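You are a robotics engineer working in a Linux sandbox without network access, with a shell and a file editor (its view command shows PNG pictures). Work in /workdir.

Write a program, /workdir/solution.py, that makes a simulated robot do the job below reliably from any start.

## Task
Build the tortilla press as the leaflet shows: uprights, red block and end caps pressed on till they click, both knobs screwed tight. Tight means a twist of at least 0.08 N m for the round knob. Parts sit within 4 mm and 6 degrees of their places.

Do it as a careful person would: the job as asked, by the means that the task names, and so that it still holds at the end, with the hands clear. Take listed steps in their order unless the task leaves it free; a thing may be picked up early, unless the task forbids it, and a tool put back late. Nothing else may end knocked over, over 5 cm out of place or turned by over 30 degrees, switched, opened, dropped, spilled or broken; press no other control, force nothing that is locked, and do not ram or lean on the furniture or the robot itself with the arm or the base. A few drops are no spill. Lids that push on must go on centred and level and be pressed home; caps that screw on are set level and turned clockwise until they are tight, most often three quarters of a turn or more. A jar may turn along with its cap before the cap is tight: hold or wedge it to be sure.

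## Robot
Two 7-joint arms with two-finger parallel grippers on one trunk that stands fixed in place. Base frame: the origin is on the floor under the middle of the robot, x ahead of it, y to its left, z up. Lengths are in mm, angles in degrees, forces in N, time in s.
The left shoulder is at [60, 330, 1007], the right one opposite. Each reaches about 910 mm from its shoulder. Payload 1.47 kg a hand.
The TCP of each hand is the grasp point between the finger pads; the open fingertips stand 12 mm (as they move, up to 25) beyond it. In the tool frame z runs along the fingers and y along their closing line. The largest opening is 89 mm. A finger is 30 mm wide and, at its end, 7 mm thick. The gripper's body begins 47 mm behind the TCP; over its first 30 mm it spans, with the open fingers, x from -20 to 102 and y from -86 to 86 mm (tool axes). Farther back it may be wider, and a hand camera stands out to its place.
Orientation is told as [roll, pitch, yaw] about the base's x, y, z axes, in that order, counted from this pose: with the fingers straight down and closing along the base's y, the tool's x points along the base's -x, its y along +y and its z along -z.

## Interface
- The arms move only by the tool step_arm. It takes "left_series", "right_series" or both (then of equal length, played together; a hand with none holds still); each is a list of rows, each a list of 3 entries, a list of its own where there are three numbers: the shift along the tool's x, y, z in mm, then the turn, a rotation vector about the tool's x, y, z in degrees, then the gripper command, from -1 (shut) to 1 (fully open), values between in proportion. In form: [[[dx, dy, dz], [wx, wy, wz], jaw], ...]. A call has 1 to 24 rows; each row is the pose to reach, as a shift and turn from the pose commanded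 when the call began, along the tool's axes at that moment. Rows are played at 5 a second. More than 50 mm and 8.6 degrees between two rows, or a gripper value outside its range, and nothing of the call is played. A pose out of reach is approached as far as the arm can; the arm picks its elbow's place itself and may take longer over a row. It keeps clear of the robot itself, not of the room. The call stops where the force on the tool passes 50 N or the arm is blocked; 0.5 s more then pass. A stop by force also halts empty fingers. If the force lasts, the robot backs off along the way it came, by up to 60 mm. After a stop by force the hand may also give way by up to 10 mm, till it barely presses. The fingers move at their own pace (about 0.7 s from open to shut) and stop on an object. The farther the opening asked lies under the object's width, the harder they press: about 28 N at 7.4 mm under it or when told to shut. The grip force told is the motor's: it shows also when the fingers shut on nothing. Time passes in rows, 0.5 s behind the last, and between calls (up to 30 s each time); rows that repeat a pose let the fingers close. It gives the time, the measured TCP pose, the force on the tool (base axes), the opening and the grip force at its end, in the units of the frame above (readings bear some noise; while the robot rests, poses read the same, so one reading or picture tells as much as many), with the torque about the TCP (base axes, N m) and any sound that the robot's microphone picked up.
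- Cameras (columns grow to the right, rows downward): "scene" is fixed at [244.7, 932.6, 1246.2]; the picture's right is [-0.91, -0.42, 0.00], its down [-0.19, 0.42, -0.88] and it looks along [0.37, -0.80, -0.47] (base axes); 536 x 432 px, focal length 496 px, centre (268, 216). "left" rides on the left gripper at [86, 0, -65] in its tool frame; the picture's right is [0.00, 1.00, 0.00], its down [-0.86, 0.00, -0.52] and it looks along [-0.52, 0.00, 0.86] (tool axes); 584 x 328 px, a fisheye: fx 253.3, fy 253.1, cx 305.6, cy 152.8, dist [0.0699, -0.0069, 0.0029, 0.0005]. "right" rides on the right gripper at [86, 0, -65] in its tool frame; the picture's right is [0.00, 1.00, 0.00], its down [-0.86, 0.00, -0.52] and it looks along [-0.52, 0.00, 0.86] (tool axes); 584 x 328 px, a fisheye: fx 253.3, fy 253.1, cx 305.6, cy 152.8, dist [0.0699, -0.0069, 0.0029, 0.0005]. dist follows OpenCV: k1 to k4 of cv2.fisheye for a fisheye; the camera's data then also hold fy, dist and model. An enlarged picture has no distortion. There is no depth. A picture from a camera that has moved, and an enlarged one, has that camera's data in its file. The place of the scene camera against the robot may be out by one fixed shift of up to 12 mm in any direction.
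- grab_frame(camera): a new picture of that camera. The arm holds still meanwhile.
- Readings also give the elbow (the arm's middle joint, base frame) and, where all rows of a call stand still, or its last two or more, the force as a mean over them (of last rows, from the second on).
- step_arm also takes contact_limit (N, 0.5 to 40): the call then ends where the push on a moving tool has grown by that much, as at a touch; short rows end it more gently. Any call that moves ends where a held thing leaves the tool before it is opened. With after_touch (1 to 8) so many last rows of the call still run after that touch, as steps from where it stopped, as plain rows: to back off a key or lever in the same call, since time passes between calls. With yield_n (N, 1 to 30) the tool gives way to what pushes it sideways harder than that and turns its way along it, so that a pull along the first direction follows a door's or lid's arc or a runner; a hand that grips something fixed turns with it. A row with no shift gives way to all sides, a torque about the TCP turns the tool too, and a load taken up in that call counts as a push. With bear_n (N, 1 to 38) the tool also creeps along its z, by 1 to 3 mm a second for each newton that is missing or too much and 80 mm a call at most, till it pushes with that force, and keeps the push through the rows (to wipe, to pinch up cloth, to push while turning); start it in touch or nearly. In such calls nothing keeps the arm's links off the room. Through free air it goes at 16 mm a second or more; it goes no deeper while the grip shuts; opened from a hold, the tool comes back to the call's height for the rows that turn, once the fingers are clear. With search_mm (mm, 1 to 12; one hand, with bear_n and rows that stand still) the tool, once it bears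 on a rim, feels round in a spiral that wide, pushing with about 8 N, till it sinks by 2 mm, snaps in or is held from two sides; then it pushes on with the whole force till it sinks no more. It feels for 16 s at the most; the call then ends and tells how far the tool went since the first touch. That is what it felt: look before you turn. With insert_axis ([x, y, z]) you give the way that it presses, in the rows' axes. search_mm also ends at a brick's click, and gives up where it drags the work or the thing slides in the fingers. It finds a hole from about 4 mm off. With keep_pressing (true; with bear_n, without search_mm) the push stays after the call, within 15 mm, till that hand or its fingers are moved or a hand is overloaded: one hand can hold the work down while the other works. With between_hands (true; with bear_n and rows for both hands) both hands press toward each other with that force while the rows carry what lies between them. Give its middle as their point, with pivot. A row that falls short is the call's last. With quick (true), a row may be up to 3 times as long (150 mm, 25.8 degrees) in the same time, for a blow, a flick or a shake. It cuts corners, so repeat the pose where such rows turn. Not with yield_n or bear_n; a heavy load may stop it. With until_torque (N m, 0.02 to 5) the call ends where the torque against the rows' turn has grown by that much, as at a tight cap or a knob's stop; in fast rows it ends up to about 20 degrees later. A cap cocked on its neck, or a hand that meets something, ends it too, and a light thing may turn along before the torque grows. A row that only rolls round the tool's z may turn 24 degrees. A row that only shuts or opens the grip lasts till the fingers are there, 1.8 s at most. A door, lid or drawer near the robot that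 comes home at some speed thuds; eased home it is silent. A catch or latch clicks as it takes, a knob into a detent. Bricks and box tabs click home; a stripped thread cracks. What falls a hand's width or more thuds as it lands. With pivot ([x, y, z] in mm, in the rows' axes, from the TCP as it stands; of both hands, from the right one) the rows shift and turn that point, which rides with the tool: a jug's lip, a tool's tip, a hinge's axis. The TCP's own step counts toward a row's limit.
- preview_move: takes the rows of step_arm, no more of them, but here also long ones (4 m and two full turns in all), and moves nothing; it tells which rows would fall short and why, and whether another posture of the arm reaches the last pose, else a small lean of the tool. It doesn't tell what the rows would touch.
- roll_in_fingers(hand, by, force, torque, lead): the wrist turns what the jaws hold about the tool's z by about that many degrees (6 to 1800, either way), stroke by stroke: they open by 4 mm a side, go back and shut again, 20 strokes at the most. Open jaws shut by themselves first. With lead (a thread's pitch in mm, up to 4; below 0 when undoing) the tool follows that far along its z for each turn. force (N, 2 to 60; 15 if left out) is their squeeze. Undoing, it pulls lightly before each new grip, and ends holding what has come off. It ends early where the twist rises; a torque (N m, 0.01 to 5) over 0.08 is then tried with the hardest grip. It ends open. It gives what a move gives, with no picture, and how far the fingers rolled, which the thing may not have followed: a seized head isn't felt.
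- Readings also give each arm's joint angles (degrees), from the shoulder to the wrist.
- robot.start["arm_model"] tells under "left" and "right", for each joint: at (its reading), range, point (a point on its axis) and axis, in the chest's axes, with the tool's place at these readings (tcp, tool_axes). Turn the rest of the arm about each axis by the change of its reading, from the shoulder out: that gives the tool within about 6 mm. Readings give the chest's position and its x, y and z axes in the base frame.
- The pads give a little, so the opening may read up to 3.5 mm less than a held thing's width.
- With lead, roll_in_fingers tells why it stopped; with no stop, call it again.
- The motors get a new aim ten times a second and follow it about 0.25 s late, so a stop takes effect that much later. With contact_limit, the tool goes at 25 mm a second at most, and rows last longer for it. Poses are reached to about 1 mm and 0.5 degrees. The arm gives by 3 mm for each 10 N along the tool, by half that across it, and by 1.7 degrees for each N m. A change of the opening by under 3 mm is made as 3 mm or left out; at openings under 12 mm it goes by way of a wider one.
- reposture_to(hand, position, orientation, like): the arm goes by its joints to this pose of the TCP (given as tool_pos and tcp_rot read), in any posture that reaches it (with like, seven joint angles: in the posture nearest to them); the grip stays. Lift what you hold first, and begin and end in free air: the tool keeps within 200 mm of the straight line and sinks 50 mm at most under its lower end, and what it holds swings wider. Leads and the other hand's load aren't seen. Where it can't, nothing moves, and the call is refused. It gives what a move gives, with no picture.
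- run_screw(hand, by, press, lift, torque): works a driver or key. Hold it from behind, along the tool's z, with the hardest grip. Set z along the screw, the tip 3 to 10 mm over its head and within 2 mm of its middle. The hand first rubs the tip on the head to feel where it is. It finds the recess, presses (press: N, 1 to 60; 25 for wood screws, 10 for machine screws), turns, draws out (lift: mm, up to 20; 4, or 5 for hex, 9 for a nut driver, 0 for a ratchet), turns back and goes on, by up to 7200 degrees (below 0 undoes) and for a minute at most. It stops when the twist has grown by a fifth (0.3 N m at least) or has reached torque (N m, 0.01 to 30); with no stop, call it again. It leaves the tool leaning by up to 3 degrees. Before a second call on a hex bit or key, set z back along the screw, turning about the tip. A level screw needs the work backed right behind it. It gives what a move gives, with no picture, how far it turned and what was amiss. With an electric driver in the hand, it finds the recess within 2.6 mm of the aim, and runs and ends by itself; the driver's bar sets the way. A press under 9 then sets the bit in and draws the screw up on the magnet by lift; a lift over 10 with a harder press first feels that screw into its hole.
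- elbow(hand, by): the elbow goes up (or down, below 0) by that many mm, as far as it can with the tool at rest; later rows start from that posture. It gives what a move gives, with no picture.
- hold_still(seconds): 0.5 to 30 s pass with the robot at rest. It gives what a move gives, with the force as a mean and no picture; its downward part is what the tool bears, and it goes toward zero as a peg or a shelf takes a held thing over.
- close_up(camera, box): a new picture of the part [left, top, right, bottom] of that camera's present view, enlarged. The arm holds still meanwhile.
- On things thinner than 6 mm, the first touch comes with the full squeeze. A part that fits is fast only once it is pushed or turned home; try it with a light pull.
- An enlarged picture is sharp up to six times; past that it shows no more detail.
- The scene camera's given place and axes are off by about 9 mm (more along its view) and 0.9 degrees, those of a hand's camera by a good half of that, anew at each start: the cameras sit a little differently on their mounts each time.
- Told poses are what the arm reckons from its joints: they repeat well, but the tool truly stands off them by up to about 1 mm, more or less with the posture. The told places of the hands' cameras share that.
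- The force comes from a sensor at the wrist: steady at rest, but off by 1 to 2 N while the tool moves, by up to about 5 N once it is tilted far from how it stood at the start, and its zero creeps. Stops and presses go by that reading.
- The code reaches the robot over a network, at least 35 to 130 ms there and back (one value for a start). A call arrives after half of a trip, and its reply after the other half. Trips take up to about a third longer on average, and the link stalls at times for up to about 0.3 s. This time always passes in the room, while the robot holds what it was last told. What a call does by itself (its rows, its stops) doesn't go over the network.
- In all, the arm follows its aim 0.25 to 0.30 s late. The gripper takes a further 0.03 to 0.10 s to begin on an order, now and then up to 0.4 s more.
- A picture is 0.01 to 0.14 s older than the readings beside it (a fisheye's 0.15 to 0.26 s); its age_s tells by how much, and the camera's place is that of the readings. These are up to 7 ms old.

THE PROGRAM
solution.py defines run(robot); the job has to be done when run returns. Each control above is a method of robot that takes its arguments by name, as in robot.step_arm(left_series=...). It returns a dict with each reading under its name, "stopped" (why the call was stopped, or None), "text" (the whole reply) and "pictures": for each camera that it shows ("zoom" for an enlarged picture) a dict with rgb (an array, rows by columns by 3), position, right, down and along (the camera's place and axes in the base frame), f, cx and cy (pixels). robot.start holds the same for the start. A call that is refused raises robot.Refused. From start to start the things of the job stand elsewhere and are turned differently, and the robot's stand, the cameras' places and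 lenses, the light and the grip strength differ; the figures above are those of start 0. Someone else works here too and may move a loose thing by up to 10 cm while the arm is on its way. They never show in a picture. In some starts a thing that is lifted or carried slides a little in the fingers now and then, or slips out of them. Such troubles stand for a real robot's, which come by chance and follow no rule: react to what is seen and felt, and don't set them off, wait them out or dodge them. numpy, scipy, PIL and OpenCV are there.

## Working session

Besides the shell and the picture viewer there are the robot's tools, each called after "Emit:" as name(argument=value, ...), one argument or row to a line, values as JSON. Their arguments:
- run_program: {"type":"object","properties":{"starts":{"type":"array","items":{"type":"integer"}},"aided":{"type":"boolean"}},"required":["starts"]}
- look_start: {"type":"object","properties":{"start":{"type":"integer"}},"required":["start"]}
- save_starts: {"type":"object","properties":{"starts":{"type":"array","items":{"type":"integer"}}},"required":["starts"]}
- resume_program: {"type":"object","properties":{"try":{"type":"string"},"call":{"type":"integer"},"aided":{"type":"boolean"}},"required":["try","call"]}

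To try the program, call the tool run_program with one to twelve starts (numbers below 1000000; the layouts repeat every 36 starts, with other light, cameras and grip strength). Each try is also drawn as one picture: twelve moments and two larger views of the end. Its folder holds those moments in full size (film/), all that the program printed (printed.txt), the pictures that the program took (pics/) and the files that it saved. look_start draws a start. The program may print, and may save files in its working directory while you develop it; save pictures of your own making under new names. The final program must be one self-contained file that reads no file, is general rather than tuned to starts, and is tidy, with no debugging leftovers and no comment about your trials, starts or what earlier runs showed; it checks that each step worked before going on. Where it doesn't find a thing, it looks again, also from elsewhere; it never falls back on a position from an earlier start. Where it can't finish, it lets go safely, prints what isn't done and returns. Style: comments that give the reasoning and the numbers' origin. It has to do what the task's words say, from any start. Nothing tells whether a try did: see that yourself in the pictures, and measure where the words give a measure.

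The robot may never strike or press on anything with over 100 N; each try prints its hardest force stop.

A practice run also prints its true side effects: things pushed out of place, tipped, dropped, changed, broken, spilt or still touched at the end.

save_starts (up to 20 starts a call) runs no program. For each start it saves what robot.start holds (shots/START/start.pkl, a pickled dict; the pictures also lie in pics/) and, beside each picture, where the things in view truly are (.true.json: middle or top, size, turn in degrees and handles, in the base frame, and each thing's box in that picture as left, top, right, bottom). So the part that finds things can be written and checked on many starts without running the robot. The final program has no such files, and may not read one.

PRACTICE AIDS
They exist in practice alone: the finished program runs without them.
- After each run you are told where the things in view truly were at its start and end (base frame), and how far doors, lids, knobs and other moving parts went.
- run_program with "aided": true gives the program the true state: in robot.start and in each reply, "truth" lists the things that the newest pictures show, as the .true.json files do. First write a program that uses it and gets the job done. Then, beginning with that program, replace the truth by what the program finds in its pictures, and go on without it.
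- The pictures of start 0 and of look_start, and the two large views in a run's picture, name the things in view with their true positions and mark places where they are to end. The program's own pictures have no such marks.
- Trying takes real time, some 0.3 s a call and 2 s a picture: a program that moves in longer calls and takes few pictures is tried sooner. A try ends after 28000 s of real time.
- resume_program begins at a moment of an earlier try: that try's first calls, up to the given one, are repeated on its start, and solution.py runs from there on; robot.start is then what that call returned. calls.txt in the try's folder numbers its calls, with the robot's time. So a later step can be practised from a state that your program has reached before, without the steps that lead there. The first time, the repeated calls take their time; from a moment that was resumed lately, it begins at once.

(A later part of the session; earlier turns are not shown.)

```bash
cd /workdir; for s in 0 4 9 10 14 15 18 23; do echo "== $s"; grep -n "TROUBLE\|unwind\|other arm in\|travel: short" runs/031_start$s/log.txt | sed 's/np.float64//g; s/\([0-9]\.[0-9]\)[0-9]*/\1/g; s/  */ /g' | cut -c1-130 | head -40; done
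```

```text
== 0
3:unwind left [107 38.7 -142.9 134.4 22.2 79.1 -6.6] False
16:unwind left [-6.2 15.2 -4.1 109.2 -11 43.8 -137.8] False
21:unwind right [66.1 81.4 -104.4 113.4 77.3 84.4 175.2] False
22:unwind right [6.1 22.5 4.2 109.2 11.8 36.7 136.2] False
24:unwind right [23.1 26 -6.3 102.5 -15.2 45.4 -107.5] False
27:unwind right [5.1 21.3 -0.2 111.4 16.2 37 127.5] False
29:unwind right [19.2 23.3 -8.1 108 -14.1 41.3 -113.3] False
32:unwind right [-2.9 40.9 3 78.3 22.6 36.4 133.2] False
35:unwind right [14.4 44.8 -4.5 70.9 -23.7 44 -123.8] False
36:unwind right [14.7 45 -3.5 73.4 13.6 50 140.1] False
41:unwind left [71.7 55.2 -97.9 138.4 75 75 66.8] False
42:unwind left [19.4 15.9 -17 121.6 -11.8 33.7 -122.1] False
45:unwind left [-8.6 15.3 5.6 121.5 17.5 34.3 118] False
46:unwind left [13.5 39.4 -10.3 82.8 -6.7 49 -125] False
51:unwind left [20.1 20.9 -49.9 123.2 43 47.1 76.6] False
60:unwind left [-81 98.1 101.7 131.3 -89.6 88.9 -175.4] False
98:unwind left [-32.9 23.7 41.4 115.3 -40.7 43.9 -100.8] False
115:travel: short (1.2 0.3) [9.2 47.4 28.9 67.7 158 -70.3 -45.5]
116:unwind left [9.2 47.4 28.9 67.7 158 -70.3 -45.5] False
148:unwind left [28.6 31.9 2.8 92.4 -1.9 55.9 92] True
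186:travel: short (0.4 0.0) [-129.4 -59 131.2 88.8 4.2 18.3 54.4]
187:unwind right [-129.4 -59 131.2 88.8 4.2 18.3 54.4] False
193:unwind left [-118.2 67.5 129.5 128.4 -47.2 103 23.2] False
202:travel: short (14.7 30.7) [-39.9 77.7 104.4 112 -85.6 93.1 -175.3]
203:unwind right [-39.9 77.7 104.4 112 -85.6 93.1 -175.3] False
242:unwind left [3.4 18.9 32.7 97.4 -11.2 67.1 -126.1] False
246:unwind right [-1.2 -31.3 -19.1 133.6 -10 76.3 124.8] False
289:travel: other arm in the way left
290:travel: other arm in the way left
291:unwind left [12.9 19.5 13.7 105.1 11.4 47.8 -64.9] True
292:TROUBLE the block the left arm cannot get to its place
326:unwind right [45.5 -51.3 -47.8 130.1 -35.4 90 -69.5] False
331:unwind right [-14.9 30.9 3.7 97.1 2.6 55.1 100.2] True
378:travel: other arm in the way left
379:travel: other arm in the way left
380:unwind left [-8.3 -30.2 -13.6 133.9 -6.8 75.5 81.6] False
385:travel: other arm in the way left
386:travel: other arm in the way left
387:unwind left [53.9 11.8 -21.8 111 20.5 29.9 153.1] False
389:unwind left [-26.1 -28.9 1.1 133.3 0.1 75.7 104.7] False
== 4
1:unwind left [-32.3 -21.1 13.6 115.7 4.9 84.8 160] False
4:unwind left [110.4 -25 -115.7 98.2 -23.5 56.5 0.3] False
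17:unwind left [-8.4 11.3 -1 114.7 -12.7 42.3 -135.8] False
22:unwind right [-105.2 -41 106.5 115.3 63 55.4 105.2] False
27:unwind right [-53 55.4 83.7 113.4 -75 74.9 -77.3] False
28:unwind right [-3.9 44.1 8.1 74.9 6 50.6 133] False
31:unwind right [11.2 43 -4.4 76.8 -8.2 48.6 -137] False
32:unwind right [7.6 40.6 6.8 82.2 21.3 33.7 131.4] False
35:unwind left [-24.2 18.9 1 102.5 16.8 54.3 101.9] False
38:unwind left [79.6 -87.3 -79.2 141.8 -79.7 94.5 -93] False
45:unwind left [-128.8 -77.8 80.1 132.1 86.6 98 53.8] False
46:unwind left [-26.6 57.3 21.6 56 -35.5 42.7 -148.5] False
48:unwind left [-29.4 43.7 4.2 72.5 24.2 43.5 123.4] False
54:unwind left [-45.7 69.2 74.4 64.4 -91.7 71.6 -114.6] False
57:unwind left [-32.8 52.7 7.3 57.1 19.3 49.9 125.6] False
60:unwind left [-1.8 53 14 64.2 -40.6 44.6 -121.1] False
62:unwind left [-1.8 50.7 5 68.6 17.9 35.7 138.2] False
65:unwind right [8.6 3.3 9.5 142.4 16.7 22 138.1] False
69:unwind right [-69.2 46.6 90.7 135.9 -72.3 65.5 -69.7] False
82:unwind left [46.3 16.8 -24 90.4 7.2 74.2 111.3] False
114:unwind left [44.4 25.7 -27.9 101.1 14.1 56.6 -85.1] False
119:unwind left [0.9 24.1 -5.5 109.5 17.4 56.5 44.5] False
123:unwind left [-75.7 98.6 103 123.9 -90.9 90.6 -175.3] False
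129:unwind left [-23.4 -28.9 -1.3 133.5 -0.7 75.5 -104.2] False
196:TROUBLE the fingers did not close on the post
197:unwind right [35.2 59.4 -58.7 71.4 64.5 69.4 108.1] False
203:TROUBLE the fingers did not close on the post
204:unwind right [24.4 49.4 -34.7 72.5 42.9 59.1 116.2] False
221:unwind right [119.8 89.4 -89.3 131.7 94.5 60 172.1] False
263:TROUBLE the long pin is not where it was
264:unwind right [62.9 27 -56.1 116.6 46.1 44 114.3] False
327:TROUBLE the lever slipped out of the fingers
331:travel: short (0.4 0.1) [-148.3 -35.8 108.9 108.1 57.3 79.5 138.9]
332:unwind right [-148.3 -35.8 108.9 108.1 57.3 79.5 138.9] False
334:TROUBLE the lever is not where it was
338:unwind right [-87.4 -60.5 72 140.5 59.1 62.8 175.3] False
344:unwind left [18.1 -21.5 12.6 99.2 12.2 73.5 165.2] False
356:unwind right [21.2 37.6 26.6 75.8 -23.8 78.7 146.8] False
364:TROUBLE the short pin is not where it was
365:unwind right [52.3 21.2 -49.1 120.4 40.4 40.7 111.6] False
== 9
3:unwind left [106.8 38.3 -143.7 131.4 21.5 81.6 -16.5] False
16:unwind left [5 18 -2.1 105.1 -14.2 47.5 -123.4] False
21:unwind right [63.5 63.3 -83.5 102.7 80 76.2 96.9] False
24:unwind right [21 25.5 -10.2 104.1 -12.2 43.2 -114.4] False
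25:unwind right [-13 22.7 13.3 110.2 9.3 37.8 126.9] False
28:unwind right [16.3 23.2 -11 108.9 -12.1 39.6 -119.7] False
29:unwind right [-1.4 52.2 4.5 63.4 17 39.1 139.9] False
32:unwind right [4.5 55.2 7.5 57.1 -33 47.7 -124.2] False
33:unwind right [-12.9 51.5 7 63.3 19.5 43.5 128.4] False
38:unwind left [62 45.8 -93.1 134.9 69 68.7 63.8] False
39:unwind left [-11.6 9.4 12.2 130 -23.9 32.5 -115.5] False
44:unwind left [26.9 37.7 -55.2 105.4 54.7 57.8 81.5] False
58:unwind left [-114.6 72.4 130.1 128.1 -49.5 106.8 -53.4] False
66:unwind left [79.1 -15.1 -108 140.8 21.7 33.3 -13.8] True
76:unwind right [-112.8 73.5 130.6 127.8 -50.4 108.8 -12.1] False
105:TROUBLE the fingers did not close on the cheek
109:unwind left [65.7 86 -101.1 123.3 95.4 100.3 78.7] False
113:TROUBLE the fingers did not close on the cheek
114:unwind left [-1.2 8.1 0.1 131.8 -20.2 30.4 -119.2] False
118:unwind left [-9.2 8.7 2.3 130.3 21.5 33.4 110.6] False
122:TROUBLE the fingers did not close on the cheek
123:unwind left [2.3 12.3 -1.7 125.9 -19.4 32.8 -119.1] False
134:unwind right [-7.3 -30.3 -14.1 133.5 -7.3 75.9 102.2] False
138:TROUBLE the fingers met something on the way to the cheek
139:unwind left [-132.7 53.7 131.4 130.4 -37 91.1 -67.5] False
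155:unwind left [-132.6 53.8 131.5 130.5 -37.3 91.1 -67.6] False
187:TROUBLE the fingers did not close on the post
188:unwind right [17.3 64.3 -56.2 58.6 78.4 64.9 111.3] False
194:TROUBLE the fingers did not close on the post
195:unwind right [-7.1 50.8 0.1 73.6 1.2 35.9 -94.7] False
199:travel: short (0.7 0.4) [59.4 97.6 -90.4 89 83.3 47.7 17.3]
200:unwind right [59.4 97.6 -90.4 89 83.3 47.7 17.3] False
214:unwind right [-5.8 9 29 135.4 -106.7 19 -59.4] False
235:TROUBLE the fingers did not close on the post
236:unwind right [2 53.1 -1.7 61.5 23.9 41.3 136.5] False
243:TROUBLE the fingers did not close on the post
244:unwind right [15.2 50.5 -22.7 68.3 46.4 43.7 125.1] False
252:unwind right [64 20.7 -37.3 112.5 30.9 41.1 128.3] False
293:TROUBLE the plate is not where it was
294:unwind left [-9.9 18.7 14.6 104.7 -21.4 49.2 -118.4] False
== 10
3:unwind left [115.1 34.7 -148.9 132.8 17.3 78.4 -2.5] False
16:unwind left [17.1 3.7 -13.3 124.3 -15.3 42.8 -120.6] False
18:unwind left [6.3 5.7 -18.4 121.4 19.7 46.5 110.3] False
25:unwind right [87.8 56.9 -106.6 137 57.2 61.4 174.5] False
26:unwind right [22.2 5.5 -15.6 133.2 21.4 31.3 124.6] False
31:unwind right [-66.6 84.8 102.4 126.6 -92.9 100.5 -76.1] False
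32:unwind right [-13.2 36.9 12.1 87.4 5.6 46.6 127.4] False
37:unwind left [-12.6 -1.8 -5 146.2 -0.8 35.7 -152.1] False
42:unwind left [29.9 34.1 -56.2 110.5 53.5 55 81.4] False
55:unwind right [-90.7 34.6 93.1 146.7 -50.1 48 -93.5] False
61:unwind left [-80.9 93.9 101.4 145.5 -82.8 99.3 -160] False
106:unwind right [0.1 -30.8 -19.9 133.1 -10.5 76.4 105.3] False
144:unwind left [27.9 -40.5 -39.4 132.4 -24.6 81.8 79.6] False
186:unwind right [-5.5 3.1 -13.4 140.3 21.6 43.6 -125.6] False
203:travel: short (0.9 0.7) [-99.7 -33.6 114 102.3 33.7 66.3 89]
204:unwind right [-99.7 -33.6 114 102.3 33.7 66.3 89] False
224:travel: other arm in the way right
225:travel: other arm in the way right
226:unwind right [1.6 -31.6 -21 133.4 -11.1 76.8 126.3] False
231:travel: other arm in the way right
232:travel: other arm in the way right
233:unwind right [-14.2 -10.2 57.1 140.9 31.8 16.6 151.7] False
250:unwind right [-90.5 -73.5 85.8 127.7 74.4 83.3 141] True
300:unwind right [-41.2 -30.2 12.7 134.1 6.7 75.4 108.6] False
320:unwind left [-29.6 -29.4 3.6 134.1 2.1 75 103.1] False
362:unwind left [10.8 -33.3 -28 132.8 -15.3 78.2 120.3] False
431:unwind left [167.5 -37.5 -120.3 85.6 -45 66.6 54] False
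498:unwind left [9.8 18.2 29.1 93 -9.4 71 -124.4] False
536:unwind left [24.5 13.8 -3.2 102.3 0.8 64 109.9] False
547:unwind left [54.6 16.7 -36.9 102.4 11 64.7 102.4] False
== 14
3:unwind right [123.5 32.3 -155.1 133.1 13.4 77 21.6] False
16:unwind left [145.1 -37 -106.4 91.1 -47 68.4 45.5] False
17:unwind left [4.7 16.5 -0.5 106.8 -15.2 47.9 -121.9] False
22:unwind right [57.4 28.8 -69.6 121.6 53.4 51 91.1] False
25:unwind right [14.6 10.7 -13.5 126.1 -15.4 34 -121.2] False
28:unwind right [45.5 56.1 -76.8 100 73 74.3 85] False
31:unwind right [12 23.5 -15.7 108.6 -6.2 37.9 -132.3] False
32:unwind right [-12.5 23.4 13.9 109 8.4 38 128.9] False
35:unwind left [-10.3 17.6 0.5 105.1 15.9 49.6 115.5] False
42:unwind left [-16.3 65.4 59.5 64.7 -83.7 66.6 -103.4] False
45:unwind left [-1.7 49.7 12.8 71.4 15.1 37.3 129.3] False
48:unwind right [15.9 24.1 -8.9 106.9 -12.7 40.9 -118.1] False
53:unwind right [-98.9 -10.9 99.3 139 -5.1 43.4 -71.2] False
62:unwind right [-128 -5 120.8 138.3 -15.8 42.5 -70.2] False
63:unwind left [164.6 -51 -118 95.4 -49.3 65.2 -29.4] False
67:unwind left [40.4 27 2.8 73.8 -1.4 79.4 -136.8] False
72:unwind left [34 24.9 -8.2 115.1 -42.6 66.1 137.7] True
82:unwind left [29.7 19 8.6 123.2 -88 31.1 -60.9] False
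111:unwind left [-50.2 37.6 71.4 122.9 -47.5 38.6 -175.6] False
116:unwind left [33 16.8 -0.5 128.8 -78.1 40.1 128.6] True
156:unwind right [82.8 39.8 -79.3 142.2 -53.9 -34.2 -102.2] False
195:travel: short (0.9 0.3) [1.1 48.3 34 60.4 154.6 -78.1 -65.5]
196:unwind right [1.1 48.3 34 60.4 154.6 -78.1 -65.5] False
228:unwind left [51.4 42.8 -19.6 76.2 14.5 63.6 126.9] False
262:unwind right [87 50.2 -132.8 130.6 34 88.6 80.7] False
297:travel: other arm in the way right
298:unwind right [12.5 20.4 17.2 93.6 -6.8 66.7 -65.3] True
299:TROUBLE the lever the right arm cannot get to its place
300:unwind left [13.6 -34.4 -30.1 132.9 -16.8 78 101.4] False
356:unwind left [27.7 -40.3 -39.3 132.3 -24.5 81.7 99.6] False
361:travel: other arm in the way right
362:travel: other arm in the way right
363:unwind right [15.6 34.5 -1.5 86.2 1.7 60.2 7] True
364:travel: other arm in the way left
365:travel: other arm in the way left
366:unwind left [78.4 28.6 -44.8 95.2 35.7 37.2 154] False
367:TROUBLE the short pin's cap the right arm cannot get to its place
368:unwind left [-26.3 -28.6 1.3 133.2 0.4 75.9 105] False
418:unwind left [119.7 -41.4 -90.5 125.5 -56.4 34.5 -164] False
465:unwind left [-102.4 -49.9 130.2 76.3 37.7 69.9 17.8] False
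== 15
1:unwind left [-67.7 -21.3 46.4 118.6 15.7 76.8 153.1] False
3:travel: short (19.4 7.7) [-90.9 -90.6 58.4 86.2 91.3 92 175.7]
4:unwind right [-90.9 -90.6 58.4 86.2 91.3 92 175.7] False
6:unwind left [125.7 -42.8 -127.1 79.8 -34.1 44.1 0.1] False
7:unwind right [131.7 -41.8 -117.3 88.2 -51.1 46.1 26.1] False
20:unwind left [10.7 -33.4 -27.8 132.6 -15.4 78.1 80.1] False
21:unwind left [-0.2 17.9 -1.9 105.2 -13.2 46.5 -128.6] False
24:unwind right [-0.7 28.6 -19.5 89.8 26.7 58.3 104.4] False
28:unwind right [-36.5 56.4 76.7 98.5 -72.8 77.2 -77.9] False
33:unwind right [5.3 20.5 0 112.8 15.9 36.1 128.2] False
35:unwind right [19.5 22.8 -8.2 108.9 -14.1 41.3 -112.9] False
38:unwind right [16.3 27.8 -1.7 101.7 13.5 38.1 140.2] False
41:unwind right [28.2 33.4 -7.4 91.4 -12.7 50.1 -105.3] False
42:unwind right [-1.3 50.4 4.5 65.7 17.3 38.9 139.8] False
45:unwind left [-20 22.3 5.1 98.1 13.9 53.2 111.7] False
48:unwind left [79.4 -90.1 -76.7 140.2 -94.5 97 -96.8] False
51:unwind left [1 0.2 -24.2 140.4 24.3 36 92.6] False
52:unwind left [16.6 24.6 -10.6 107.3 -11.7 39.5 -119.3] False
57:unwind left [25.6 22.3 -52.2 121.3 44.6 47.8 79.9] False
58:unwind left [9.4 46.2 -9.4 72.8 -16.4 37.3 -134.5] False
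64:unwind right [-50.4 35.5 75.5 125.9 -62.2 56.6 -72.8] False
89:unwind left [-74.6 -51.6 108.6 135 110 10.7 133.6] False
106:unwind left [-94.6 63.8 87.7 159.9 -130.3 94.5 146.3] True
121:travel: short (0.8 0.2) [-50.2 78.4 100.4 113.6 -75.1 95.1 -19.4]
122:unwind left [-50.2 78.4 100.4 113.6 -75.1 95.1 -19.4] False
150:unwind right [74.1 30.5 -28.1 117.8 97.3 -18 124.7] False
170:unwind left [-12.6 -29.4 -10.1 133.5 -4.9 75.9 99.9] False
228:unwind left [78.5 96.3 -125.1 99.7 91.1 125.6 175] False
238:unwind right [63.7 38.8 -57.1 107.8 39.7 55.7 166.3] True
260:TROUBLE the block is not where it was
261:unwind left [-1.5 24.9 9.6 106.1 -24.3 42.7 -110.8] False
268:travel: short (33.4 59.4) [-68.7 117.6 114.6 107.1 -88.3 95.1 -175.3]
269:unwind left [-68.7 117.6 114.6 107.1 -88.3 95.1 -175.3] True
272:unwind left [-18.4 35.8 1.1 97.3 45 70.5 47.8] False
273:unwind left [16.1 16.7 -10.9 116.8 -13.6 38.2 -119.1] False
292:unwind left [-13.8 17.3 22.9 122.3 55.3 44.8 61.5] False
302:unwind right [0.7 46.4 -13.2 72.8 11.1 62.1 107.4] True
347:travel: other arm in the way left
348:travel: other arm in the way left
349:unwind left [-27.6 -29 2 133.7 1.2 75.6 73.9] False
== 18
3:unwind left [116.5 34.9 -150.1 133.1 16.7 78.5 -1.7] False
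16:unwind left [4.8 17.5 -7.7 105.8 -10.8 46.3 -130.3] False
21:unwind right [73.4 72.2 -102.2 120.7 69.6 76.1 175.3] False
22:unwind right [-7.8 21.1 14 112.5 7.8 35.8 134.1] False
25:unwind right [20.2 22.8 -8.1 108.3 -14.3 42 -112] False
26:unwind right [-11.9 21 12.6 113.1 10.6 36.2 126.4] False
29:unwind right [16.7 21.6 -10.8 111.5 -12.4 38.6 -119.2] False
30:unwind right [1.9 56.5 -4.4 55.8 26.3 44.1 135.1] False
33:unwind right [14.3 43.4 -7.1 73.9 -21.4 41.4 -126.4] False
34:unwind right [-9.9 51 5.8 64.5 19.9 41.9 130.5] False
41:unwind left [64.5 58.5 -89.4 123.5 78.6 75.6 76.2] False
42:unwind left [16.2 46.4 -8.5 72.5 -21 40.2 -124.8] False
45:unwind left [-1.7 46.7 7.1 71.6 22.7 41.4 122.6] False
51:unwind left [-124 58.7 134.1 143.8 -46 73.7 32.2] False
63:unwind left [-68.7 87.3 96.7 121 -86.1 79.3 -172] False
72:unwind left [5.9 15.9 -12.3 121.1 5.6 43.4 64.9] True
80:TROUBLE the cheek slipped out of the fingers
84:unwind right [-110.5 76.3 130.9 127.6 -52 111.1 -20.8] False
89:unwind right [169.3 -27.6 -130.9 137.6 30.4 -26.1 -44.4] True
92:unwind left [-128.6 57.2 130.3 129.8 -39.8 94.3 -64.6] False
101:unwind right [46.2 28.7 -2.1 109.2 -79.4 26.1 -71.4] False
126:unwind left [-9.9 2.8 1 137.7 -0.2 39.5 77.7] True
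162:TROUBLE the first post no hand can take the post
165:unwind right [22.6 51.2 -36.4 71.4 58.9 48.7 119.1] False
169:unwind right [11.7 56.3 -23.4 56.5 44.8 49.4 128.7] False
171:unwind right [4.4 56.1 5.6 53.8 -29.5 48.9 -128.1] False
178:unwind right [3.7 48.8 -17.7 66.3 42.8 48.1 120] False
181:TROUBLE the first post no hand can take the post
183:unwind right [24.8 15.7 11.3 98.4 -3.4 66.2 -143.2] False
185:unwind right [12.6 46.2 -17.1 73.6 40.4 40.3 126.8] False
191:unwind right [114.4 -36.3 -120.8 82.7 -29.3 63.5 -6] False
192:unwind right [-10.7 48.2 6.6 67.2 19.4 41.8 130.6] False
195:TROUBLE the first post no hand can take the post
200:unwind right [17.8 57.2 -46 63.5 67.8 58.1 113.8] False
205:unwind left [15.7 43.7 -8.8 76.1 -4.4 49.1 -137.4] False
207:unwind left [-3.4 44.4 9.5 74.9 4.8 50.1 135.1] False
213:unwind right [124.9 -26.9 -114.3 97.3 -30 58.2 17.9] False
215:unwind left [112.6 -37.2 -116.5 84.5 -32.7 63.9 -2.4] False
218:unwind left [-94.3 85.2 121.9 108.7 -73.7 118.1 -175.5] False
220:unwind right [-87.6 95.5 130.1 106.8 -83.1 129.6 -175.5] False
== 23
3:unwind left [108.1 37.9 -144.6 132.3 21.1 81 -15.9] False
16:unwind left [3.2 40.3 -4.9 71.4 -5.2 55.5 -147.8] False
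19:unwind right [22.9 49.4 -63.9 81 59.4 72.9 103.5] False
22:unwind right [-4.8 28.8 -2.5 89.3 -10.2 50.5 -136.2] False
23:unwind right [-10.4 30.6 11.4 97.2 7.3 42.3 128.9] False
26:unwind right [15.1 31.3 -10 95.5 -9.3 44.8 -121.8] False
27:unwind right [-14.6 31.1 10.7 96.9 8.8 43.1 123.4] False
30:unwind right [11.8 30.6 -12.4 97.9 -7.2 41.9 -128.3] False
31:unwind right [-5.4 35.7 11.2 89.6 5.2 44 134.6] False
38:unwind left [55.7 49.8 -82.4 120.3 72.2 68.9 74.8] False
39:unwind left [19.2 19.4 -17 117 -10 34.8 -123.5] False
42:unwind left [-14.9 19.1 12.5 116.9 12.3 35.1 121.9] False
43:unwind left [-10.8 7.2 14.5 131.6 -23.8 33.6 -112.5] False
46:unwind left [11.9 7.2 -14.2 131.8 23.9 33.2 113.7] False
51:unwind left [-139.5 -48.7 141.6 79.9 18.9 51.8 -130.8] False
54:unwind left [7.4 39.2 2 85.8 10.7 43.3 136.9] False
55:unwind left [19.7 29 -9.9 102.1 -11.7 41.5 -115.4] False
58:unwind right [-25.5 56.7 51.1 66.1 -69.9 58.3 -116.9] False
59:unwind right [-8.7 15.3 10.1 125.3 15.8 29.7 122.9] False
62:unwind right [6.9 15.3 -2 124.2 -20.7 32.4 -113.1] False
67:unwind right [69.7 101.1 -102.7 119.3 95.5 91.7 175.3] False
80:unwind right [-27.9 -28.9 2.4 133.6 1.2 75.2 -106.2] False
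113:unwind left [39.3 48.1 -52.4 92 42.1 61.6 95.3] False
114:unwind left [14.9 26.4 -13.7 106.1 -8 38.3 -126.1] False
118:unwind left [-14.1 26.2 11.9 106.1 9.5 38.7 124.5] False
159:unwind left [158.5 -43.5 -124.8 106.3 -21.3 27.9 141] False
188:TROUBLE the fingers did not close on the post
191:TROUBLE the second post no hand can take the post
196:unwind right [75.4 88.3 -123.9 92.6 85.9 123.7 175.1] False
198:unwind left [-21.3 22 30.6 93.9 -31.5 42.3 -141.2] False
200:unwind right [22 24.4 -17.7 87.5 -14 45.7 -135.4] False
202:TROUBLE the second post a post is nowhere to be seen
203:unwind right [-22.6 26.7 0.8 84 15.6 42.3 149.3] False
208:unwind right [20.1 59.1 -52.1 64.2 68.5 54.9 127.3] False
211:TROUBLE the second post no hand can take the post
216:unwind right [17.3 49.7 -45.6 65.6 61.9 61.7 115.3] False
219:TROUBLE the second post no hand can take the post
224:unwind right [75.4 88.6 -124.1 92.8 86.2 123.7 175.5] False
225:travel: short (21.2 10.0) [65.8 82.4 -110.3 73.4 85.7 81.8 175.3]
226:unwind left [65.8 82.4 -110.3 73.4 85.7 81.8 175.3] False
```

```bash
cd /workdir; cat dev/debug.py | head -120; cat /tmp/far.py; cat dev/truth.py
```

```text
# ---- development aids (not part of the final program) ----
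import pickle, time, traceback, os
CALLS = [0]
def fmt(x):
    if isinstance(x, np.ndarray): return "[" + " ".join(f"{v:.1f}".replace("-0.0", "0").replace(".0", "") for v in x.ravel()) + "]"
    if isinstance(x, (tuple, list)): return "(" + " ".join(map(fmt, x)) + ")"
    return f"{x:.2f}" if isinstance(x, (float, np.floating)) else str(x)
def log(*a):
    with open("log.txt", "a") as f: f.write(" ".join(map(fmt, a)) + "\n")
def pp(T):
    return fmt(T[:3, 3]) + fmt(Rotation.from_matrix(T[:3, :3]).as_euler("xyz", degrees=True))
def trace_call(link, name, args, reply):
    CALLS[0] += 1
    extra = [l for l in reply["text"].split("\n") if not l.startswith(("left_", "right_", "chest", "t:", "left joints", "right joints"))]
    s = f"#{CALLS[0]} t={link.last['t']} {name} " + str({k: (len(v) if k.endswith('series') else np.round(v, 2).tolist() if isinstance(v, (list, float)) else v) for k, v in args.items()})
    if name not in ("close_up", "hold_still", "preview_move"):
        for h in ("left", "right"):
            if h + "_series" in args or args.get("hand") == h:
                s += f" {h[0]} p={reply[h+'_tool_pos']} r={reply[h+'_tcp_rot']} F={reply[h+'_contact_force']} M={reply[h+'_torque']} o={reply[h+'_opening']} g={reply[h+'_finger_force']} q={np.round(reply[h+'_joint angles']).astype(int).tolist()}"
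    if name == "close_up":
        side = args["camera"]
        with open("views.txt", "a") as f: f.write(f"{CALLS[0]} {side} {link.last[side + '_opening']}\n")
        extra = []
    with open("calls_log.txt", "a") as f: f.write(s + (" || " + " | ".join(extra) if extra else "") + "\n")
    if reply.get("truth"): link.truth = reply["truth"]
def overlay(name, views, items, scale=0.75):
    from PIL import Image
    ims = []
    for v in views:
        im = np.ascontiguousarray(v.rgb.copy())
        for shape, T in items:
            P = apply(T, shape.edges(apply(inv(T), v.camera[:3, 3]))[0])
            P = P[v.shows(P, 0, [(s, t) for s, t in items if t is not T])]
            for u in v.project(P): cv2.circle(im, (int(u[0] * 16), int(u[1] * 16)), 14, (0, 255, 255), -1, cv2.LINE_AA, 4)
        ims.append(cv2.resize(im, None, fx=scale, fy=scale, interpolation=cv2.INTER_AREA))
    Image.fromarray(np.hstack(ims)).save(name if "/" in name else f"ov_{CALLS[0]:03d}_{name.replace(' ', '_')}.jpg", quality=88)
NAMES = {"press base": "BASE", "press plate": "PLATE", "press lever": "LEVER", "long pin": "LONG_PIN", "short pin": "SHORT_PIN", "short cheek": "CHEEK", "tall post": "POST",
         "pressure block": "BLOCK", "red end cap": "CAP", "round knob": "KNOB", "press plate board": "PLATE_BOARD", "press lever board": "LEVER_BOARD"}
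def truth_pose(t):
    """rough pose from a truth entry (direction of any tilt is unknown)"""
    if t["name"] not in NAMES: return None
    shape = globals()[NAMES[t["name"]]]; c = vec(*t["centre"]); R = turn(Z, t["yaw"])
    if shape in (PLATE_BOARD, LEVER_BOARD): return shape, pose(c, turn(Z, t["yaw"] + 90))
    if shape in (CHEEK, POST, KNOB, LONG_PIN, SHORT_PIN, CAP): R = R @ turn(X, t["tilt"])
    if shape in (LONG_PIN, SHORT_PIN, CAP): R = turn(Z, t["yaw"] + 90) @ turn(Y, 90)
    return shape, pose(c - R @ shape.middle, R)
def bench_from_truth(things):
    bench = Bench(); bench.table = 740.0
    for t in things:
        r = truth_pose(t)
        if r: bench.things.append(Thing(*r))
    base = bench.every(BASE)[0]; base.seat = np.eye(4)
    left = bench.every(PLATE_BOARD)[0]
    if not bench.every(LEVER_BOARD):
        pin = bench.every(LONG_PIN)[0]; R = turn(Z, heading(pin.T[:3, 2]))
        bench.things.append(Thing(LEVER_BOARD, pose(np.r_[(pin.middle - R @ vec(9, 88, 0))[:2], 750], R)))
    lane = np.mean([b.T[1, 3] for b in bench.every(PLATE_BOARD, LEVER_BOARD)])
    bench.things.append(Thing(LEAFLET, pose((base.T[0, 3] + 237, lane, 740), turn(Y, 27))))
    return bench
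def checkpoint(link, bench, name):
    ids = {id(v): k for k, v in globals().items() if isinstance(v, Shape)}
    state = dict(table=bench.table, things=[(ids[id(t.shape)], t.T.tolist(), None if t.seat is None else t.seat.tolist()) for t in bench.things],
                 arms=[(a.mount_error.tolist(), a.asked_opening, bench.things.index(a.held) if a.held else None, None if a.in_hand is None else a.in_hand.tolist(), a.width, a.white.tolist()) for a in link.arms], sure=[t.sure for t in bench.things], calls=CALLS[0])
    import json
    json.dump(state, open(f"cp_{CALLS[0]:04d}_{name.replace(' ', '_')}.json", "w"))
    import resource
    log("== checkpoint", CALLS[0], name, "t =", link.last["t"], "MB", resource.getrusage(0).ru_maxrss // 1024, "cpu", int(time.process_time()), time.strftime("%H:%M"))
RESUME = None
class Enough(BaseException): pass
TROUBLES = [0, 7]
def stop_on_trouble():
    TROUBLES[0] += 1
    if TROUBLES[0] >= TROUBLES[1]: raise Enough()
def start_up(robot):
    """link and bench, from the truth or from an embedded checkpoint"""
    if RESUME is None:
        link = Link(robot); return link, None
    state, extra = RESUME
    robot.start.setdefault("pictures", {})
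    for side in ("left", "right"): robot.start["pictures"][side] = dict(extra["lens"], rgb=np.zeros((328, 584, 3)))
    robot.start["arm_model"] = extra["arm_model"]
    link = Link(robot); bench = Bench(); bench.table = state["table"]; CALLS[0] = state["calls"]
    for name, T, seat in state["things"]:
        t = Thing(globals()[name], np.array(T)); t.seat = None if seat is None else np.array(seat); bench.things.append(t)
    for t, s in zip(bench.things, state["sure"]): t.sure = s
    for a, (m, o, h, ih, w, white) in zip(link.arms, state["arms"]):
        a.white = np.float32(white)
        a.mount_error, a.asked_opening, a.width = np.array(m), o, w
        a.held, a.in_hand = (None if h is None else bench.things[h]), (None if ih is None else np.array(ih))
        if a.held: a.taken_from = a.held.T; a.held.T = a.pose @ a.in_hand
    return link, bench
def all_truth(robot, link):
    """truth of everything, after moving both hands to see the whole table"""
    seen = {}
    def add(ts):
        for t in ts or []: seen[(t["name"], tuple(t["centre"]))] = t
    add(robot.start.get("truth"))
    return list(seen.values())
def save_views(name, views, **more):
    rows = [dict(side=v.arm.side, told=v.told, tool=v.tool, focal=v.focal, centre=v.centre, opening=v.opening, png=cv2.imencode(".png", v.rgb)[1].tobytes(),
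                 mount=v.arm.mount_error, white=v.arm.white) for v in views]
    pickle.dump(dict(views=rows, **more), open(name, "wb"))
def load_views(name):
    d = pickle.load(open(name, "rb")); views = []
    class A: pass
    for r in d["views"]:
        a = A(); a.side, a.mount_error, a.pose, a.opening, a.held = r["side"], r["mount"], r["tool"], r["opening"], None
        a.other = A(); a.other.opening, a.other.pose = 88, pose((0, 0, 3000))
        R = r["told"][:3, :3]
        views.append(View(dict(right=R[:, 0], down=R[:, 1], along=R[:, 2], position=r["told"][:3, 3], f=r["focal"], cx=r["centre"][0] + .5, cy=r["centre"][1] + .5,
                               rgb=cv2.imdecode(np.frombuffer(r["png"], np.uint8), 1)), a))
        a.white = r.get("white", np.float32([1.07, 1.02, 0.91]))
    if "white" not in d["views"][0] and len(views) == 17:
        for k in (1, 9):
            w = np.median([sample(v.blurred(3), v.project(d['press'][None, :3, 3])[None])[0, 0] for v in views[k:k + 4]], 0)
            for v in views[k:k + 8]: v.arm.white = w / w.mean()
    return views, d
def resumed(builder, steps):
exec(open('/workdir/dev/lib.py').read())
for n in range(24):
    bench=bench_from_truth(truth(n)); out=[]
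    bx=[b.T[0,3] for b in bench.every(LEVER_BOARD,PLATE_BOARD)]
    for k in bench.every(POST,CHEEK,BLOCK,KNOB):
        sh=vec(60,330*np.sign(k.middle[1]),0); r=(k.middle-sh)[:2]
        if np.linalg.norm(r)>755:
            ax=k.T[:3,2] if k.shape is not BLOCK else k.T[:3,0]
            a=abs(wrap(2*(heading(ax)-heading(r)))/2) if abs(ax[2])<0.7 else -1
            out.append(f"{k.shape.name} r{np.linalg.norm(r):.0f} a{a:.0f} z{k.middle[2]:.0f}")
    if out: print(n,'board',int(bx[0]),out)
import json,sys
def truth(s):
    th={}
    for c in ['scene','left','right']:
        for t in json.load(open(f'/workdir/shots/{s}/pics/000_{c}.true.json'))['things']:
            th[(t['name'],tuple(t['centre']))]=t
    return [t for k,t in sorted(th.items())]
if __name__=='__main__':
    for s in map(int,sys.argv[1:]):
        print(s, '; '.join(f"{t['name'].replace('press ','').replace('short cheek','chk').replace('tall ','').replace('round ','').replace('pressure ','')} {int(t['centre'][0])},{int(t['centre'][1])},{int(t['centre'][2])} y{int(t['yaw'])} t{t['tilt']} top{int(t['foot_top_z'][1])}" for t in truth(s) if t['name'] not in('cork rest','press plate board','press lever board','short pin','red end cap')))
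```

```bash
cd /workdir; f(){ sed -n "$2p" runs/031_start$1/log.txt | grep -v "^search\|^unwind" | sed 's/np.float64//g; s/\([0-9]\.[0-9][0-9]\)[0-9]*/\1/g; s/  */ /g' | cut -c1-170; echo; }; f 9 98,145; f 9 178,250; python3 dev/truth.py 9
```

```text
 ease ([0.7 -0.6 3.3])
 ease ([1 -0.4 2.5])
== checkpoint 349 the first cheek t = 532.10 MB 367 cpu 136 06:03
plan cheek left 16.33 [557.3 332.2 785.8][-179.6 -14.7 64.4] 68.00 [519.7 260.7 759][90 0 0]
 flat 0.97 0.96 [0 0 -0.1 0.2 -0.3 0]
 pick fit 0.97 [-0.6 0.9 -0.3 0.3 -0.4 0.5]
 grip 38.00 36 [0.2 0.1 0.6 -0.1 -0.3 -0.1]
TROUBLE the fingers did not close on the cheek
inspect cheek 2 0.83 [552.1 359.5 759][90 0.9 169.1] (10.40 10.02)
plan cheek left 12.78 [549.8 397.9 778.3][-178.8 -45 -56.8] 83.75 True
 flat 0.94 0.94 [0.1 0 0.1 0 -1.2 0.1]
 pick fit 0.94 [0.6 1.4 0.4 0.1 0.8 0.5]
 grip 0.00 36 [-0.2 0.4 0.5 0 0 0.1]
TROUBLE the fingers did not close on the cheek
inspect cheek 2 0.82 [576.6 350.6 759.5][90.6 -2.7 176.4] (26.03 7.40)
plan cheek left 16.18 [575.9 332.6 786][177.2 14.4 -118.3] 68.00 [519.7 260.7 759][90 0 0]
 flat 0.82 0.82 [0 0 0 0.1 -0.3 0]
 pick fit 0.82 [0.1 -0.1 -0.2 0.4 -2.8 -0.5]
 grip 38.00 36 [0.4 0.7 0.2 -0.2 0.1 0.2]
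TROUBLE the fingers did not close on the cheek
inspect cheek 2 0.82 [574.7 358.6 759.4][89.9 -1.3 164.1] (8.43 11.93)
plan cheek left 16.83 [568.8 342.6 782.8][-178.7 -15.1 37.7] 77.00 [519.7 260.7 759][90 0 0]
 flat 0.95 0.94 [0 0 0 0.3 -0.2 0]
 pick fit 0.95 [-0.3 0.9 -0.1 -0.4 -1.2 0.5]
 grip 35.90 36 [-0.1 0.6 0 0.2 -0.4 0.1]
 put down [-0.1 0.4 0.5 -0.3 0.1 0.1] [-0.1 0 0.3]
inspect cheek 2 0.86 [519.1 258.5 758.8][90.3 1.6 0.1] (2.29 1.65)
plan cheek right 4.17 [519.8 237 780.1][-177.7 -45.2 88.5] 52.00 True
 flat 0.51 0.52 [0 0 0.2 1 0.2 0]
 pick fit 0.51 [0.7 0.3 0.3 -0.2 -1.6 0.1]
 touched at [3.8 -4.3 9.4 0.2 -0.6 -0.2] [0.2 0.6 -0.7]
TROUBLE the fingers met something on the way to the cheek
inspect cheek 2 0.82 [565.4 277.4 759.2][90.8 0.5 -8.7] (49.21 8.90)
plan cheek left 10.61 [567.2 288 780.6][179.5 0.8 -98.7] 52.00 [519.7 260.7 759][90 0 0]
 flat 0.89 0.89 [0 0.1 -0.3 0.5 0.2 0]
 pick fit 0.89 [0.3 0.4 -0.3 -0.9 -0.4 -0.5]
 grip 35.90 36 [0.4 0.6 -0.1 -0.1 0.3 -0.1]

 ease ([2 1.6 3.8])
 ease ([1.1 0.4 3.1])
 ease ([0.9 0.3 3.3])
 ease ([0.7 1.8 2.9])
 ease ([0.2 1 3.1])
== checkpoint 577 the second cheek t = 932.70 MB 367 cpu 246 06:13
plan post right 17.40 [830.5 -407.3 774.2][169.3 -44 -46.2] 86.75 True
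 pick fit 0.86 [0.5 0.5 -0.7 -0.9 2.2 -0.5]
 grip 0.00 36 [0.3 -0.7 0.4 -0.1 -0.3 0.3]
TROUBLE the fingers did not close on the post
inspect post 2 0.80 [815.1 -399.5 754.5][93.2 6.6 176.5] (21.11 27.10)
plan post right 19.37 [806.4 -419.2 784.9][163.4 3.1 85.6] 53.00 [544.6 -390.2 759.7][90 0 180]
 pick fit 0.84 [2.4 0.7 -2.6 2.5 -3.1 1.2]
 grip 0.00 36 [0.5 -0.1 1.7 0.1 -0.2 0]
TROUBLE the fingers did not close on the post
inspect post 2 0.90 [831.4 -399.9 749.7][89.8 -2.2 -177.2] (14.13 12.97)
plan post right 18.59 [827.6 -402.2 771][176.9 -44.8 -40.1] 83.75 True
travel: short (0.70 0.42) [59.4 97.6 -90.4 89 83.3 47.7 17.3]
 flat 0.91 0.86 [-0.2 0.1 0 -1 2.9 -0.2]
 pick fit 0.91 [-1.4 -0.7 0 -0.2 -2.2 -0.3]
 grip 35.90 36 [-0.1 -0.1 -0.2 -0.1 0 -0.2]
== checkpoint 645 taken post t = 1077.20 MB 367 cpu 302 06:17
 watch 0.58 [618.6 6 861][180 30 75] [1.2 0.5 0.4 0.9 2.6 2.4]
 slid 0.41 0.92 [3.9 -0.2 -11.9 -0.1 -1.4 -0.1]
 compare [3.1 0.2 11.5 0.2 -1.3 0.7] 0.93 host [1.1 -2.1 0.9 0.1 0.1 0] 0.88 cam ([2 0.6 0 -0.1 0 0])
 slid 0.70 0.94 [3.5 0.2 -12.2 0.1 -1.3 -0.5]
 compare [3.7 -0.3 10 0.4 -1.6 0.7] 0.93 host [0.4 -2.3 1.1 0.1 -0.2 -0.1] 0.87 cam ([1.4 1.8 0.4 0 0 0.2])
 advance 14.50 [0.3 -0.4 14.2] [0.2 0.3 0.3] [0 -0.4 -0.3] False
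 advance 12.50 [0.3 0.5 13] [-0.1 -0.1 -0.1] [0.2 -0.2 0.2] False
 advance 8 [-0.4 -0.4 7.3] [-0.1 -0.1 -0.1] [0.4 -0.4 -0.2] False
 advance 0 [0 -0.2 0.7] [-0.1 0 0.3] [0 0.4 -1.2] False
 advance 14 [0.2 0 13.5] [0 -0.3 -0.1] [-0.1 0.2 -0.3] False
 advance -4 [-0.4 0.6 2] [0 -0.1 0.2] [-0.3 -0.2 0.7] True
 squeeze [-0.3 -0.2 0.7] ([584.4 -123.3 890.2]) 0
 squeeze [-0.3 -0.1 3.5] ([584.1 -123.4 890.2]) 0
 squeeze [-0.8 -0.3 5.1] ([584.7 -123.2 890.1]) 0
 squeeze [-0.9 -0.2 6.1] ([584.4 -123.4 890.1]) 0
 squeeze [-0.8 -0.5 8.7] ([584.8 -123.3 890.1]) 0
 squeeze [-1.2 -0.6 9.9] ([585.5 -123.3 890.1]) 0
 squeeze [-1.3 -1.2 12.3] ([586 -123.1 890]) 0
 squeeze [-3.6 -1.8 13.4] ([584.8 -123.4 889.2]) 1
 ease ([0.3 -0.1 9.3])
 ease ([2.1 0.7 5.9])
 ease ([0.6 -0.1 5.2])
 ease ([1.1 0.3 3.9])
 ease ([1.5 0.4 2.5])
== checkpoint 688 the first post t = 1141.20 MB 367 cpu 305 06:19
plan post right 23.06 [849.4 -307 773.5][-170.9 -29.8 -46.9] 80.00 [558.5 -18.6 783.1][90 0 150]
 flat 0.87 0.86 [-0.3 0.3 -0.7 1.2 1.5 -0.1]
 pick fit 0.87 [0 0.2 -0.3 0.5 -2.1 0]
 grip 38.00 36 [0.3 0 -0.4 0.1 -0.1 -0.2]
TROUBLE the fingers did not close on the post
inspect post 2 0.85 [829.7 -275.4 750.3][90.7 0.1 42.9] (17.85 31.26)
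plan post right 18.61 [842 -291.2 773.7][179.8 -29.3 -23] 68.00 [558.5 -18.6 783.1][90 0 150]
 flat 0.95 0.95 [0.1 0 -0.2 0.9 0.1 0]
 pick fit 0.95 [0 0 0.1 -0.3 -0.5 -0.7]
 grip 39.10 36 [0.4 -0.2 0.2 0.1 0.1 -0.3]
TROUBLE the fingers did not close on the post
inspect post 2 0.84 [831.5 -278.7 750.9][90.6 1.6 55.1] (3.81 12.97)
plan post right 15.88 [839 -283.1 774.4][-178.1 29.4 146] 52.00 [558.5 -18.6 783.1][90 0 -120]
 flat 0.84 0.85 [-0.1 0 0.2 0.4 0.2 0.1]
 pick fit 0.84 [-0.5 -0.3 -0.4 1 -1.4 -0.6]
 grip 35.90 36 [0 -0.2 0.5 0.2 0.1 0]

9 long pin 659,-252,760 y-92 t90 top770; base 642,4,757 y-125 t0 top774; lever 658,-470,768 y113 t4 top795; plate 682,365,769 y0 t0 top788; block 615,480,756 y-28 t0 top773; knob 604,247,766 y-162 t0 top782; knob 800,255,766 y170 t0 top782; chk 469,461,756 y124 t90 top772; chk 559,349,759 y179 t90 top768; post 834,-393,754 y171 t90 top768; post 847,-273,749 y12 t90 top758
```

```bash
cd /workdir; python3 /tmp/far.py; sed -n 1,125p src/c_parts.py
```

```text
0 board 640 ['post r803 a79 z749']
4 board 591 ['knob r768 a60 z753']
7 board 635 ['post r775 a38 z755']
8 board 634 ['post r849 a27 z749']
9 board 640 ['post r777 a86 z754', 'post r789 a82 z749']
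12 board 579 ['post r759 a71 z749']
15 board 640 ['knob r794 a-1 z756', 'post r783 a10 z755']
18 board 640 ['post r778 a70 z754', 'post r800 a69 z749']
23 board 690 ['post r821 a68 z755']


# ----------------------------------------------------------------------------
# The kit. All sizes were measured on enlarged pictures of the parts.
# The press frame lies in the middle of the base's top, x toward the tall posts.
# As the leaflet shows, the pins go in along +y, from the side of the plate's stud.
# ----------------------------------------------------------------------------
BASE_HEIGHT = 34.0
MORTISE_DEPTH = 22.0
HINGE_X = 105.0                 # the cheeks stand at -105, the posts at +105
CHEEK_Y, POST_Y = 32.0, 25.0    # middles of the mortises
PLATE_HINGE_Z, LEVER_HINGE_Z = 27.2, 71.2


def kit_part(shape, colour, symmetry, rests, holds, grams, perches=()):
    """symmetry: how many turns about z leave it the same. rests: its directions that can point up
    while it lies safely; perches: those in which it may be found, but is not to be set down.
    holds: (closing axis, width, points to grip about) for the fingers."""
    shape.colour, shape.rests, shape.perches, shape.holds, shape.grams = colour, rests, perches, holds, grams
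    shape.twins = [pose(rotation=turn(Z, 360 * k / symmetry)) for k in range(symmetry)]
    return shape.done()


def make_base():
    s = Shape("base", 5)
    s.box((-140, -85, -BASE_HEIGHT), (140, 85, 0), weight=0.6)
    for x, y in ((-HINGE_X, CHEEK_Y), (-HINGE_X, -CHEEK_Y), (HINGE_X, POST_Y), (HINGE_X, -POST_Y)):
        for side in (-1, 1):
            s.line(vec(x - 18.4, y + side * 9.4, 0), vec(x + 18.4, y + side * 9.4, 0), Z, -side * FLAT * Y, 0, 2, HOLE)
            s.line(vec(x + side * 18.4, y - 9.4, 0), vec(x + side * 18.4, y + 9.4, 0), Z, -side * FLAT * X, 0, 2, HOLE)
    s.ring(vec(0, 0, 0.2), Z, 68, FLAT)
    for a in range(0, 360, 30):
        s.spot("pale", turn(Z, a) @ vec(55, 0, 0), Z)
    return kit_part(s, "wood", 1, [Z], [], 1000)


def make_upright(name, length, hole_z):
    """Origin in the middle; the hole is at the +z end and runs along y."""
    s = Shape(name, 3)
    s.box((-18, -9, -length / 2), (18, 9, length / 2), 1.0, colour="brown")
    for side in (-1, 1):
        s.hole(vec(0, side * 9, hole_z + MORTISE_DEPTH - length / 2), side * Y, 5.9)
    # Held 45 mm or more over its foot, it can go 10 mm into the mortise with the fingers clear.
    points = [vec(0, 0, z - length / 2) for z in np.arange(length - 12, 20, -11)]
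    perches = [Z, -Z, turn(Z, 30) @ Y, turn(Z, -30) @ Y]     # on end, or propped on the edge of a board
    return kit_part(s, "brown", 2, [Y, X], [(X, 36, points), (Y, 18, points)], 0.42 * length, perches)


def add_stud(s, x, y, z):
    s.rod(x, y, z, z + 11, 3, kind=METAL, colour="steel")
    s.ring(vec(x, y, z + 11), Z, 3, rounding=0.6, kind=METAL)
    s.spot("steel", vec(x, y, z + 11), Z, 6)


def make_plate():
    """Origin in the middle of the underside; the rib's tongue points along -x."""
    s = Shape("plate", 5)
    s.box((-75, -75, 0), (75, 75, 14), 0.5, colour="wood")
    s.box((-120, -22, 14), (60, 22, 38), 0.7, colour="wood")
    s.hole(vec(-15, 0, 38), Z, 5.4, 2)
    for side in (-1, 1):
        s.hole(vec(-HINGE_X, side * 22, PLATE_HINGE_Z), side * Y, 5.7)
    add_stud(s, 45, -53, 14)
    # Slab and rib together balance at x = -11.
    return kit_part(s, "wood", 1, [Z], [(Y, 44, [vec(-11, 0, 26)])], 300)


def make_lever():
    """Origin in the middle of the bar; the hole is at the +x end."""
    s = Shape("lever", 5)
    s.box((-127.5, -15, -13), (127.5, 15, 13), 1.0, colour="wood")
    for side in (-1, 1):
        s.hole(vec(112.5, side * 15, 0), side * Y, 5.9)
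    add_stud(s, -110.3, 0, 13)
    points = [vec(x, 0, 0) for x in (0, -20, 20)]
    return kit_part(s, "wood", 1, [Z], [(Y, 30, points), (Z, 26, points)], 120, [Y, -Y])


def make_block():
    """Origin at the root of its peg. It can balance on the peg, or tip over it to one side."""
    s = Shape("block", 3)
    s.box((-28, -16, 0), (28, 16, 20), 1.0, colour="red")
    s.rod(0, 0, -13, 0, 5, 0.5)
    perches = [Z, turn(X, -48) @ Z, turn(Y, 29) @ Z]
    holds = [(Y, 32, [vec(x, 0, 10) for x in (0, -14, 14)]), (X, 56, [vec(0, 0, 10)])]
    return kit_part(s, "red", 2, [-Z, Y, X], holds, 25, perches)


def make_pin(name, length):
    """Origin under the head; the shaft runs along +z."""
    s = Shape(name, 2.5)
    s.box((-10, -10, -16), (10, 10, 0), 1.5, colour="black")
    s.rod(0, 0, 0, length, 5, kind=METAL, colour="steel")
    s.ring(vec(0, 0, length), Z, 5, rounding=1, weight=2, kind=METAL)
    points = [vec(0, 0, z) for z in (-10, -14, -18, -22)]
    return kit_part(s, "black", 4, [X], [(X, 20, points)], 60)


def make_cap():
    """Origin at the mouth of its bore; the body lies along +z."""
    s = Shape("cap", 2)
    s.box((-10, -10, 0), (10, 10, 18), 1.0, colour="red")
    s.hole(vec(0, 0, 0), -Z, 5.5)
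    points = [vec(0, 0, z) for z in (10, 14, 18, 22)]
    return kit_part(s, "red", 4, [X, Z, -Z], [(X, 20, points)], 8)


def make_knob():
    """Origin at the mouth of its thread. On its side it leans on head and foot, 17 degrees off level."""
    s = Shape("knob", 2)
    s.rod(0, 0, 0, 15, 9, colour="brown")
    s.rod(0, 0, 19, 30, 15, colour="brown")
    s.rods[-1] = (vec(0, 0, 24.5), 15, 7.5)     # the solid head includes its cone and its rounded top
    s.ring(vec(0, 0, 0), -Z, 9)
    s.ring(vec(0, 0, 19), -Z, 15)
    s.ring(vec(0, 0, 32), Z, 15, rounding=3)
    s.hole(vec(0, 0, 0), -Z, 3.3, 0.5)
    s.spot("brown", vec(0, 0, 32), Z, 4)
    # Held with a corner of the pads, it can be taken and laid down by a hand that leans far.
    holds = [(X, width, [vec(0, y, z) for y in (0, -9, 9)]) for width, z in ((30, 25), (18, 7))]
    return kit_part(s, "brown", 24, [Z, -Z, turn(X, -73) @ Z], holds, 10)


def make_board(name, fittings):
    """A 330 x 240 mm tray, origin in the middle of its top, with its low frames and rests."""
```

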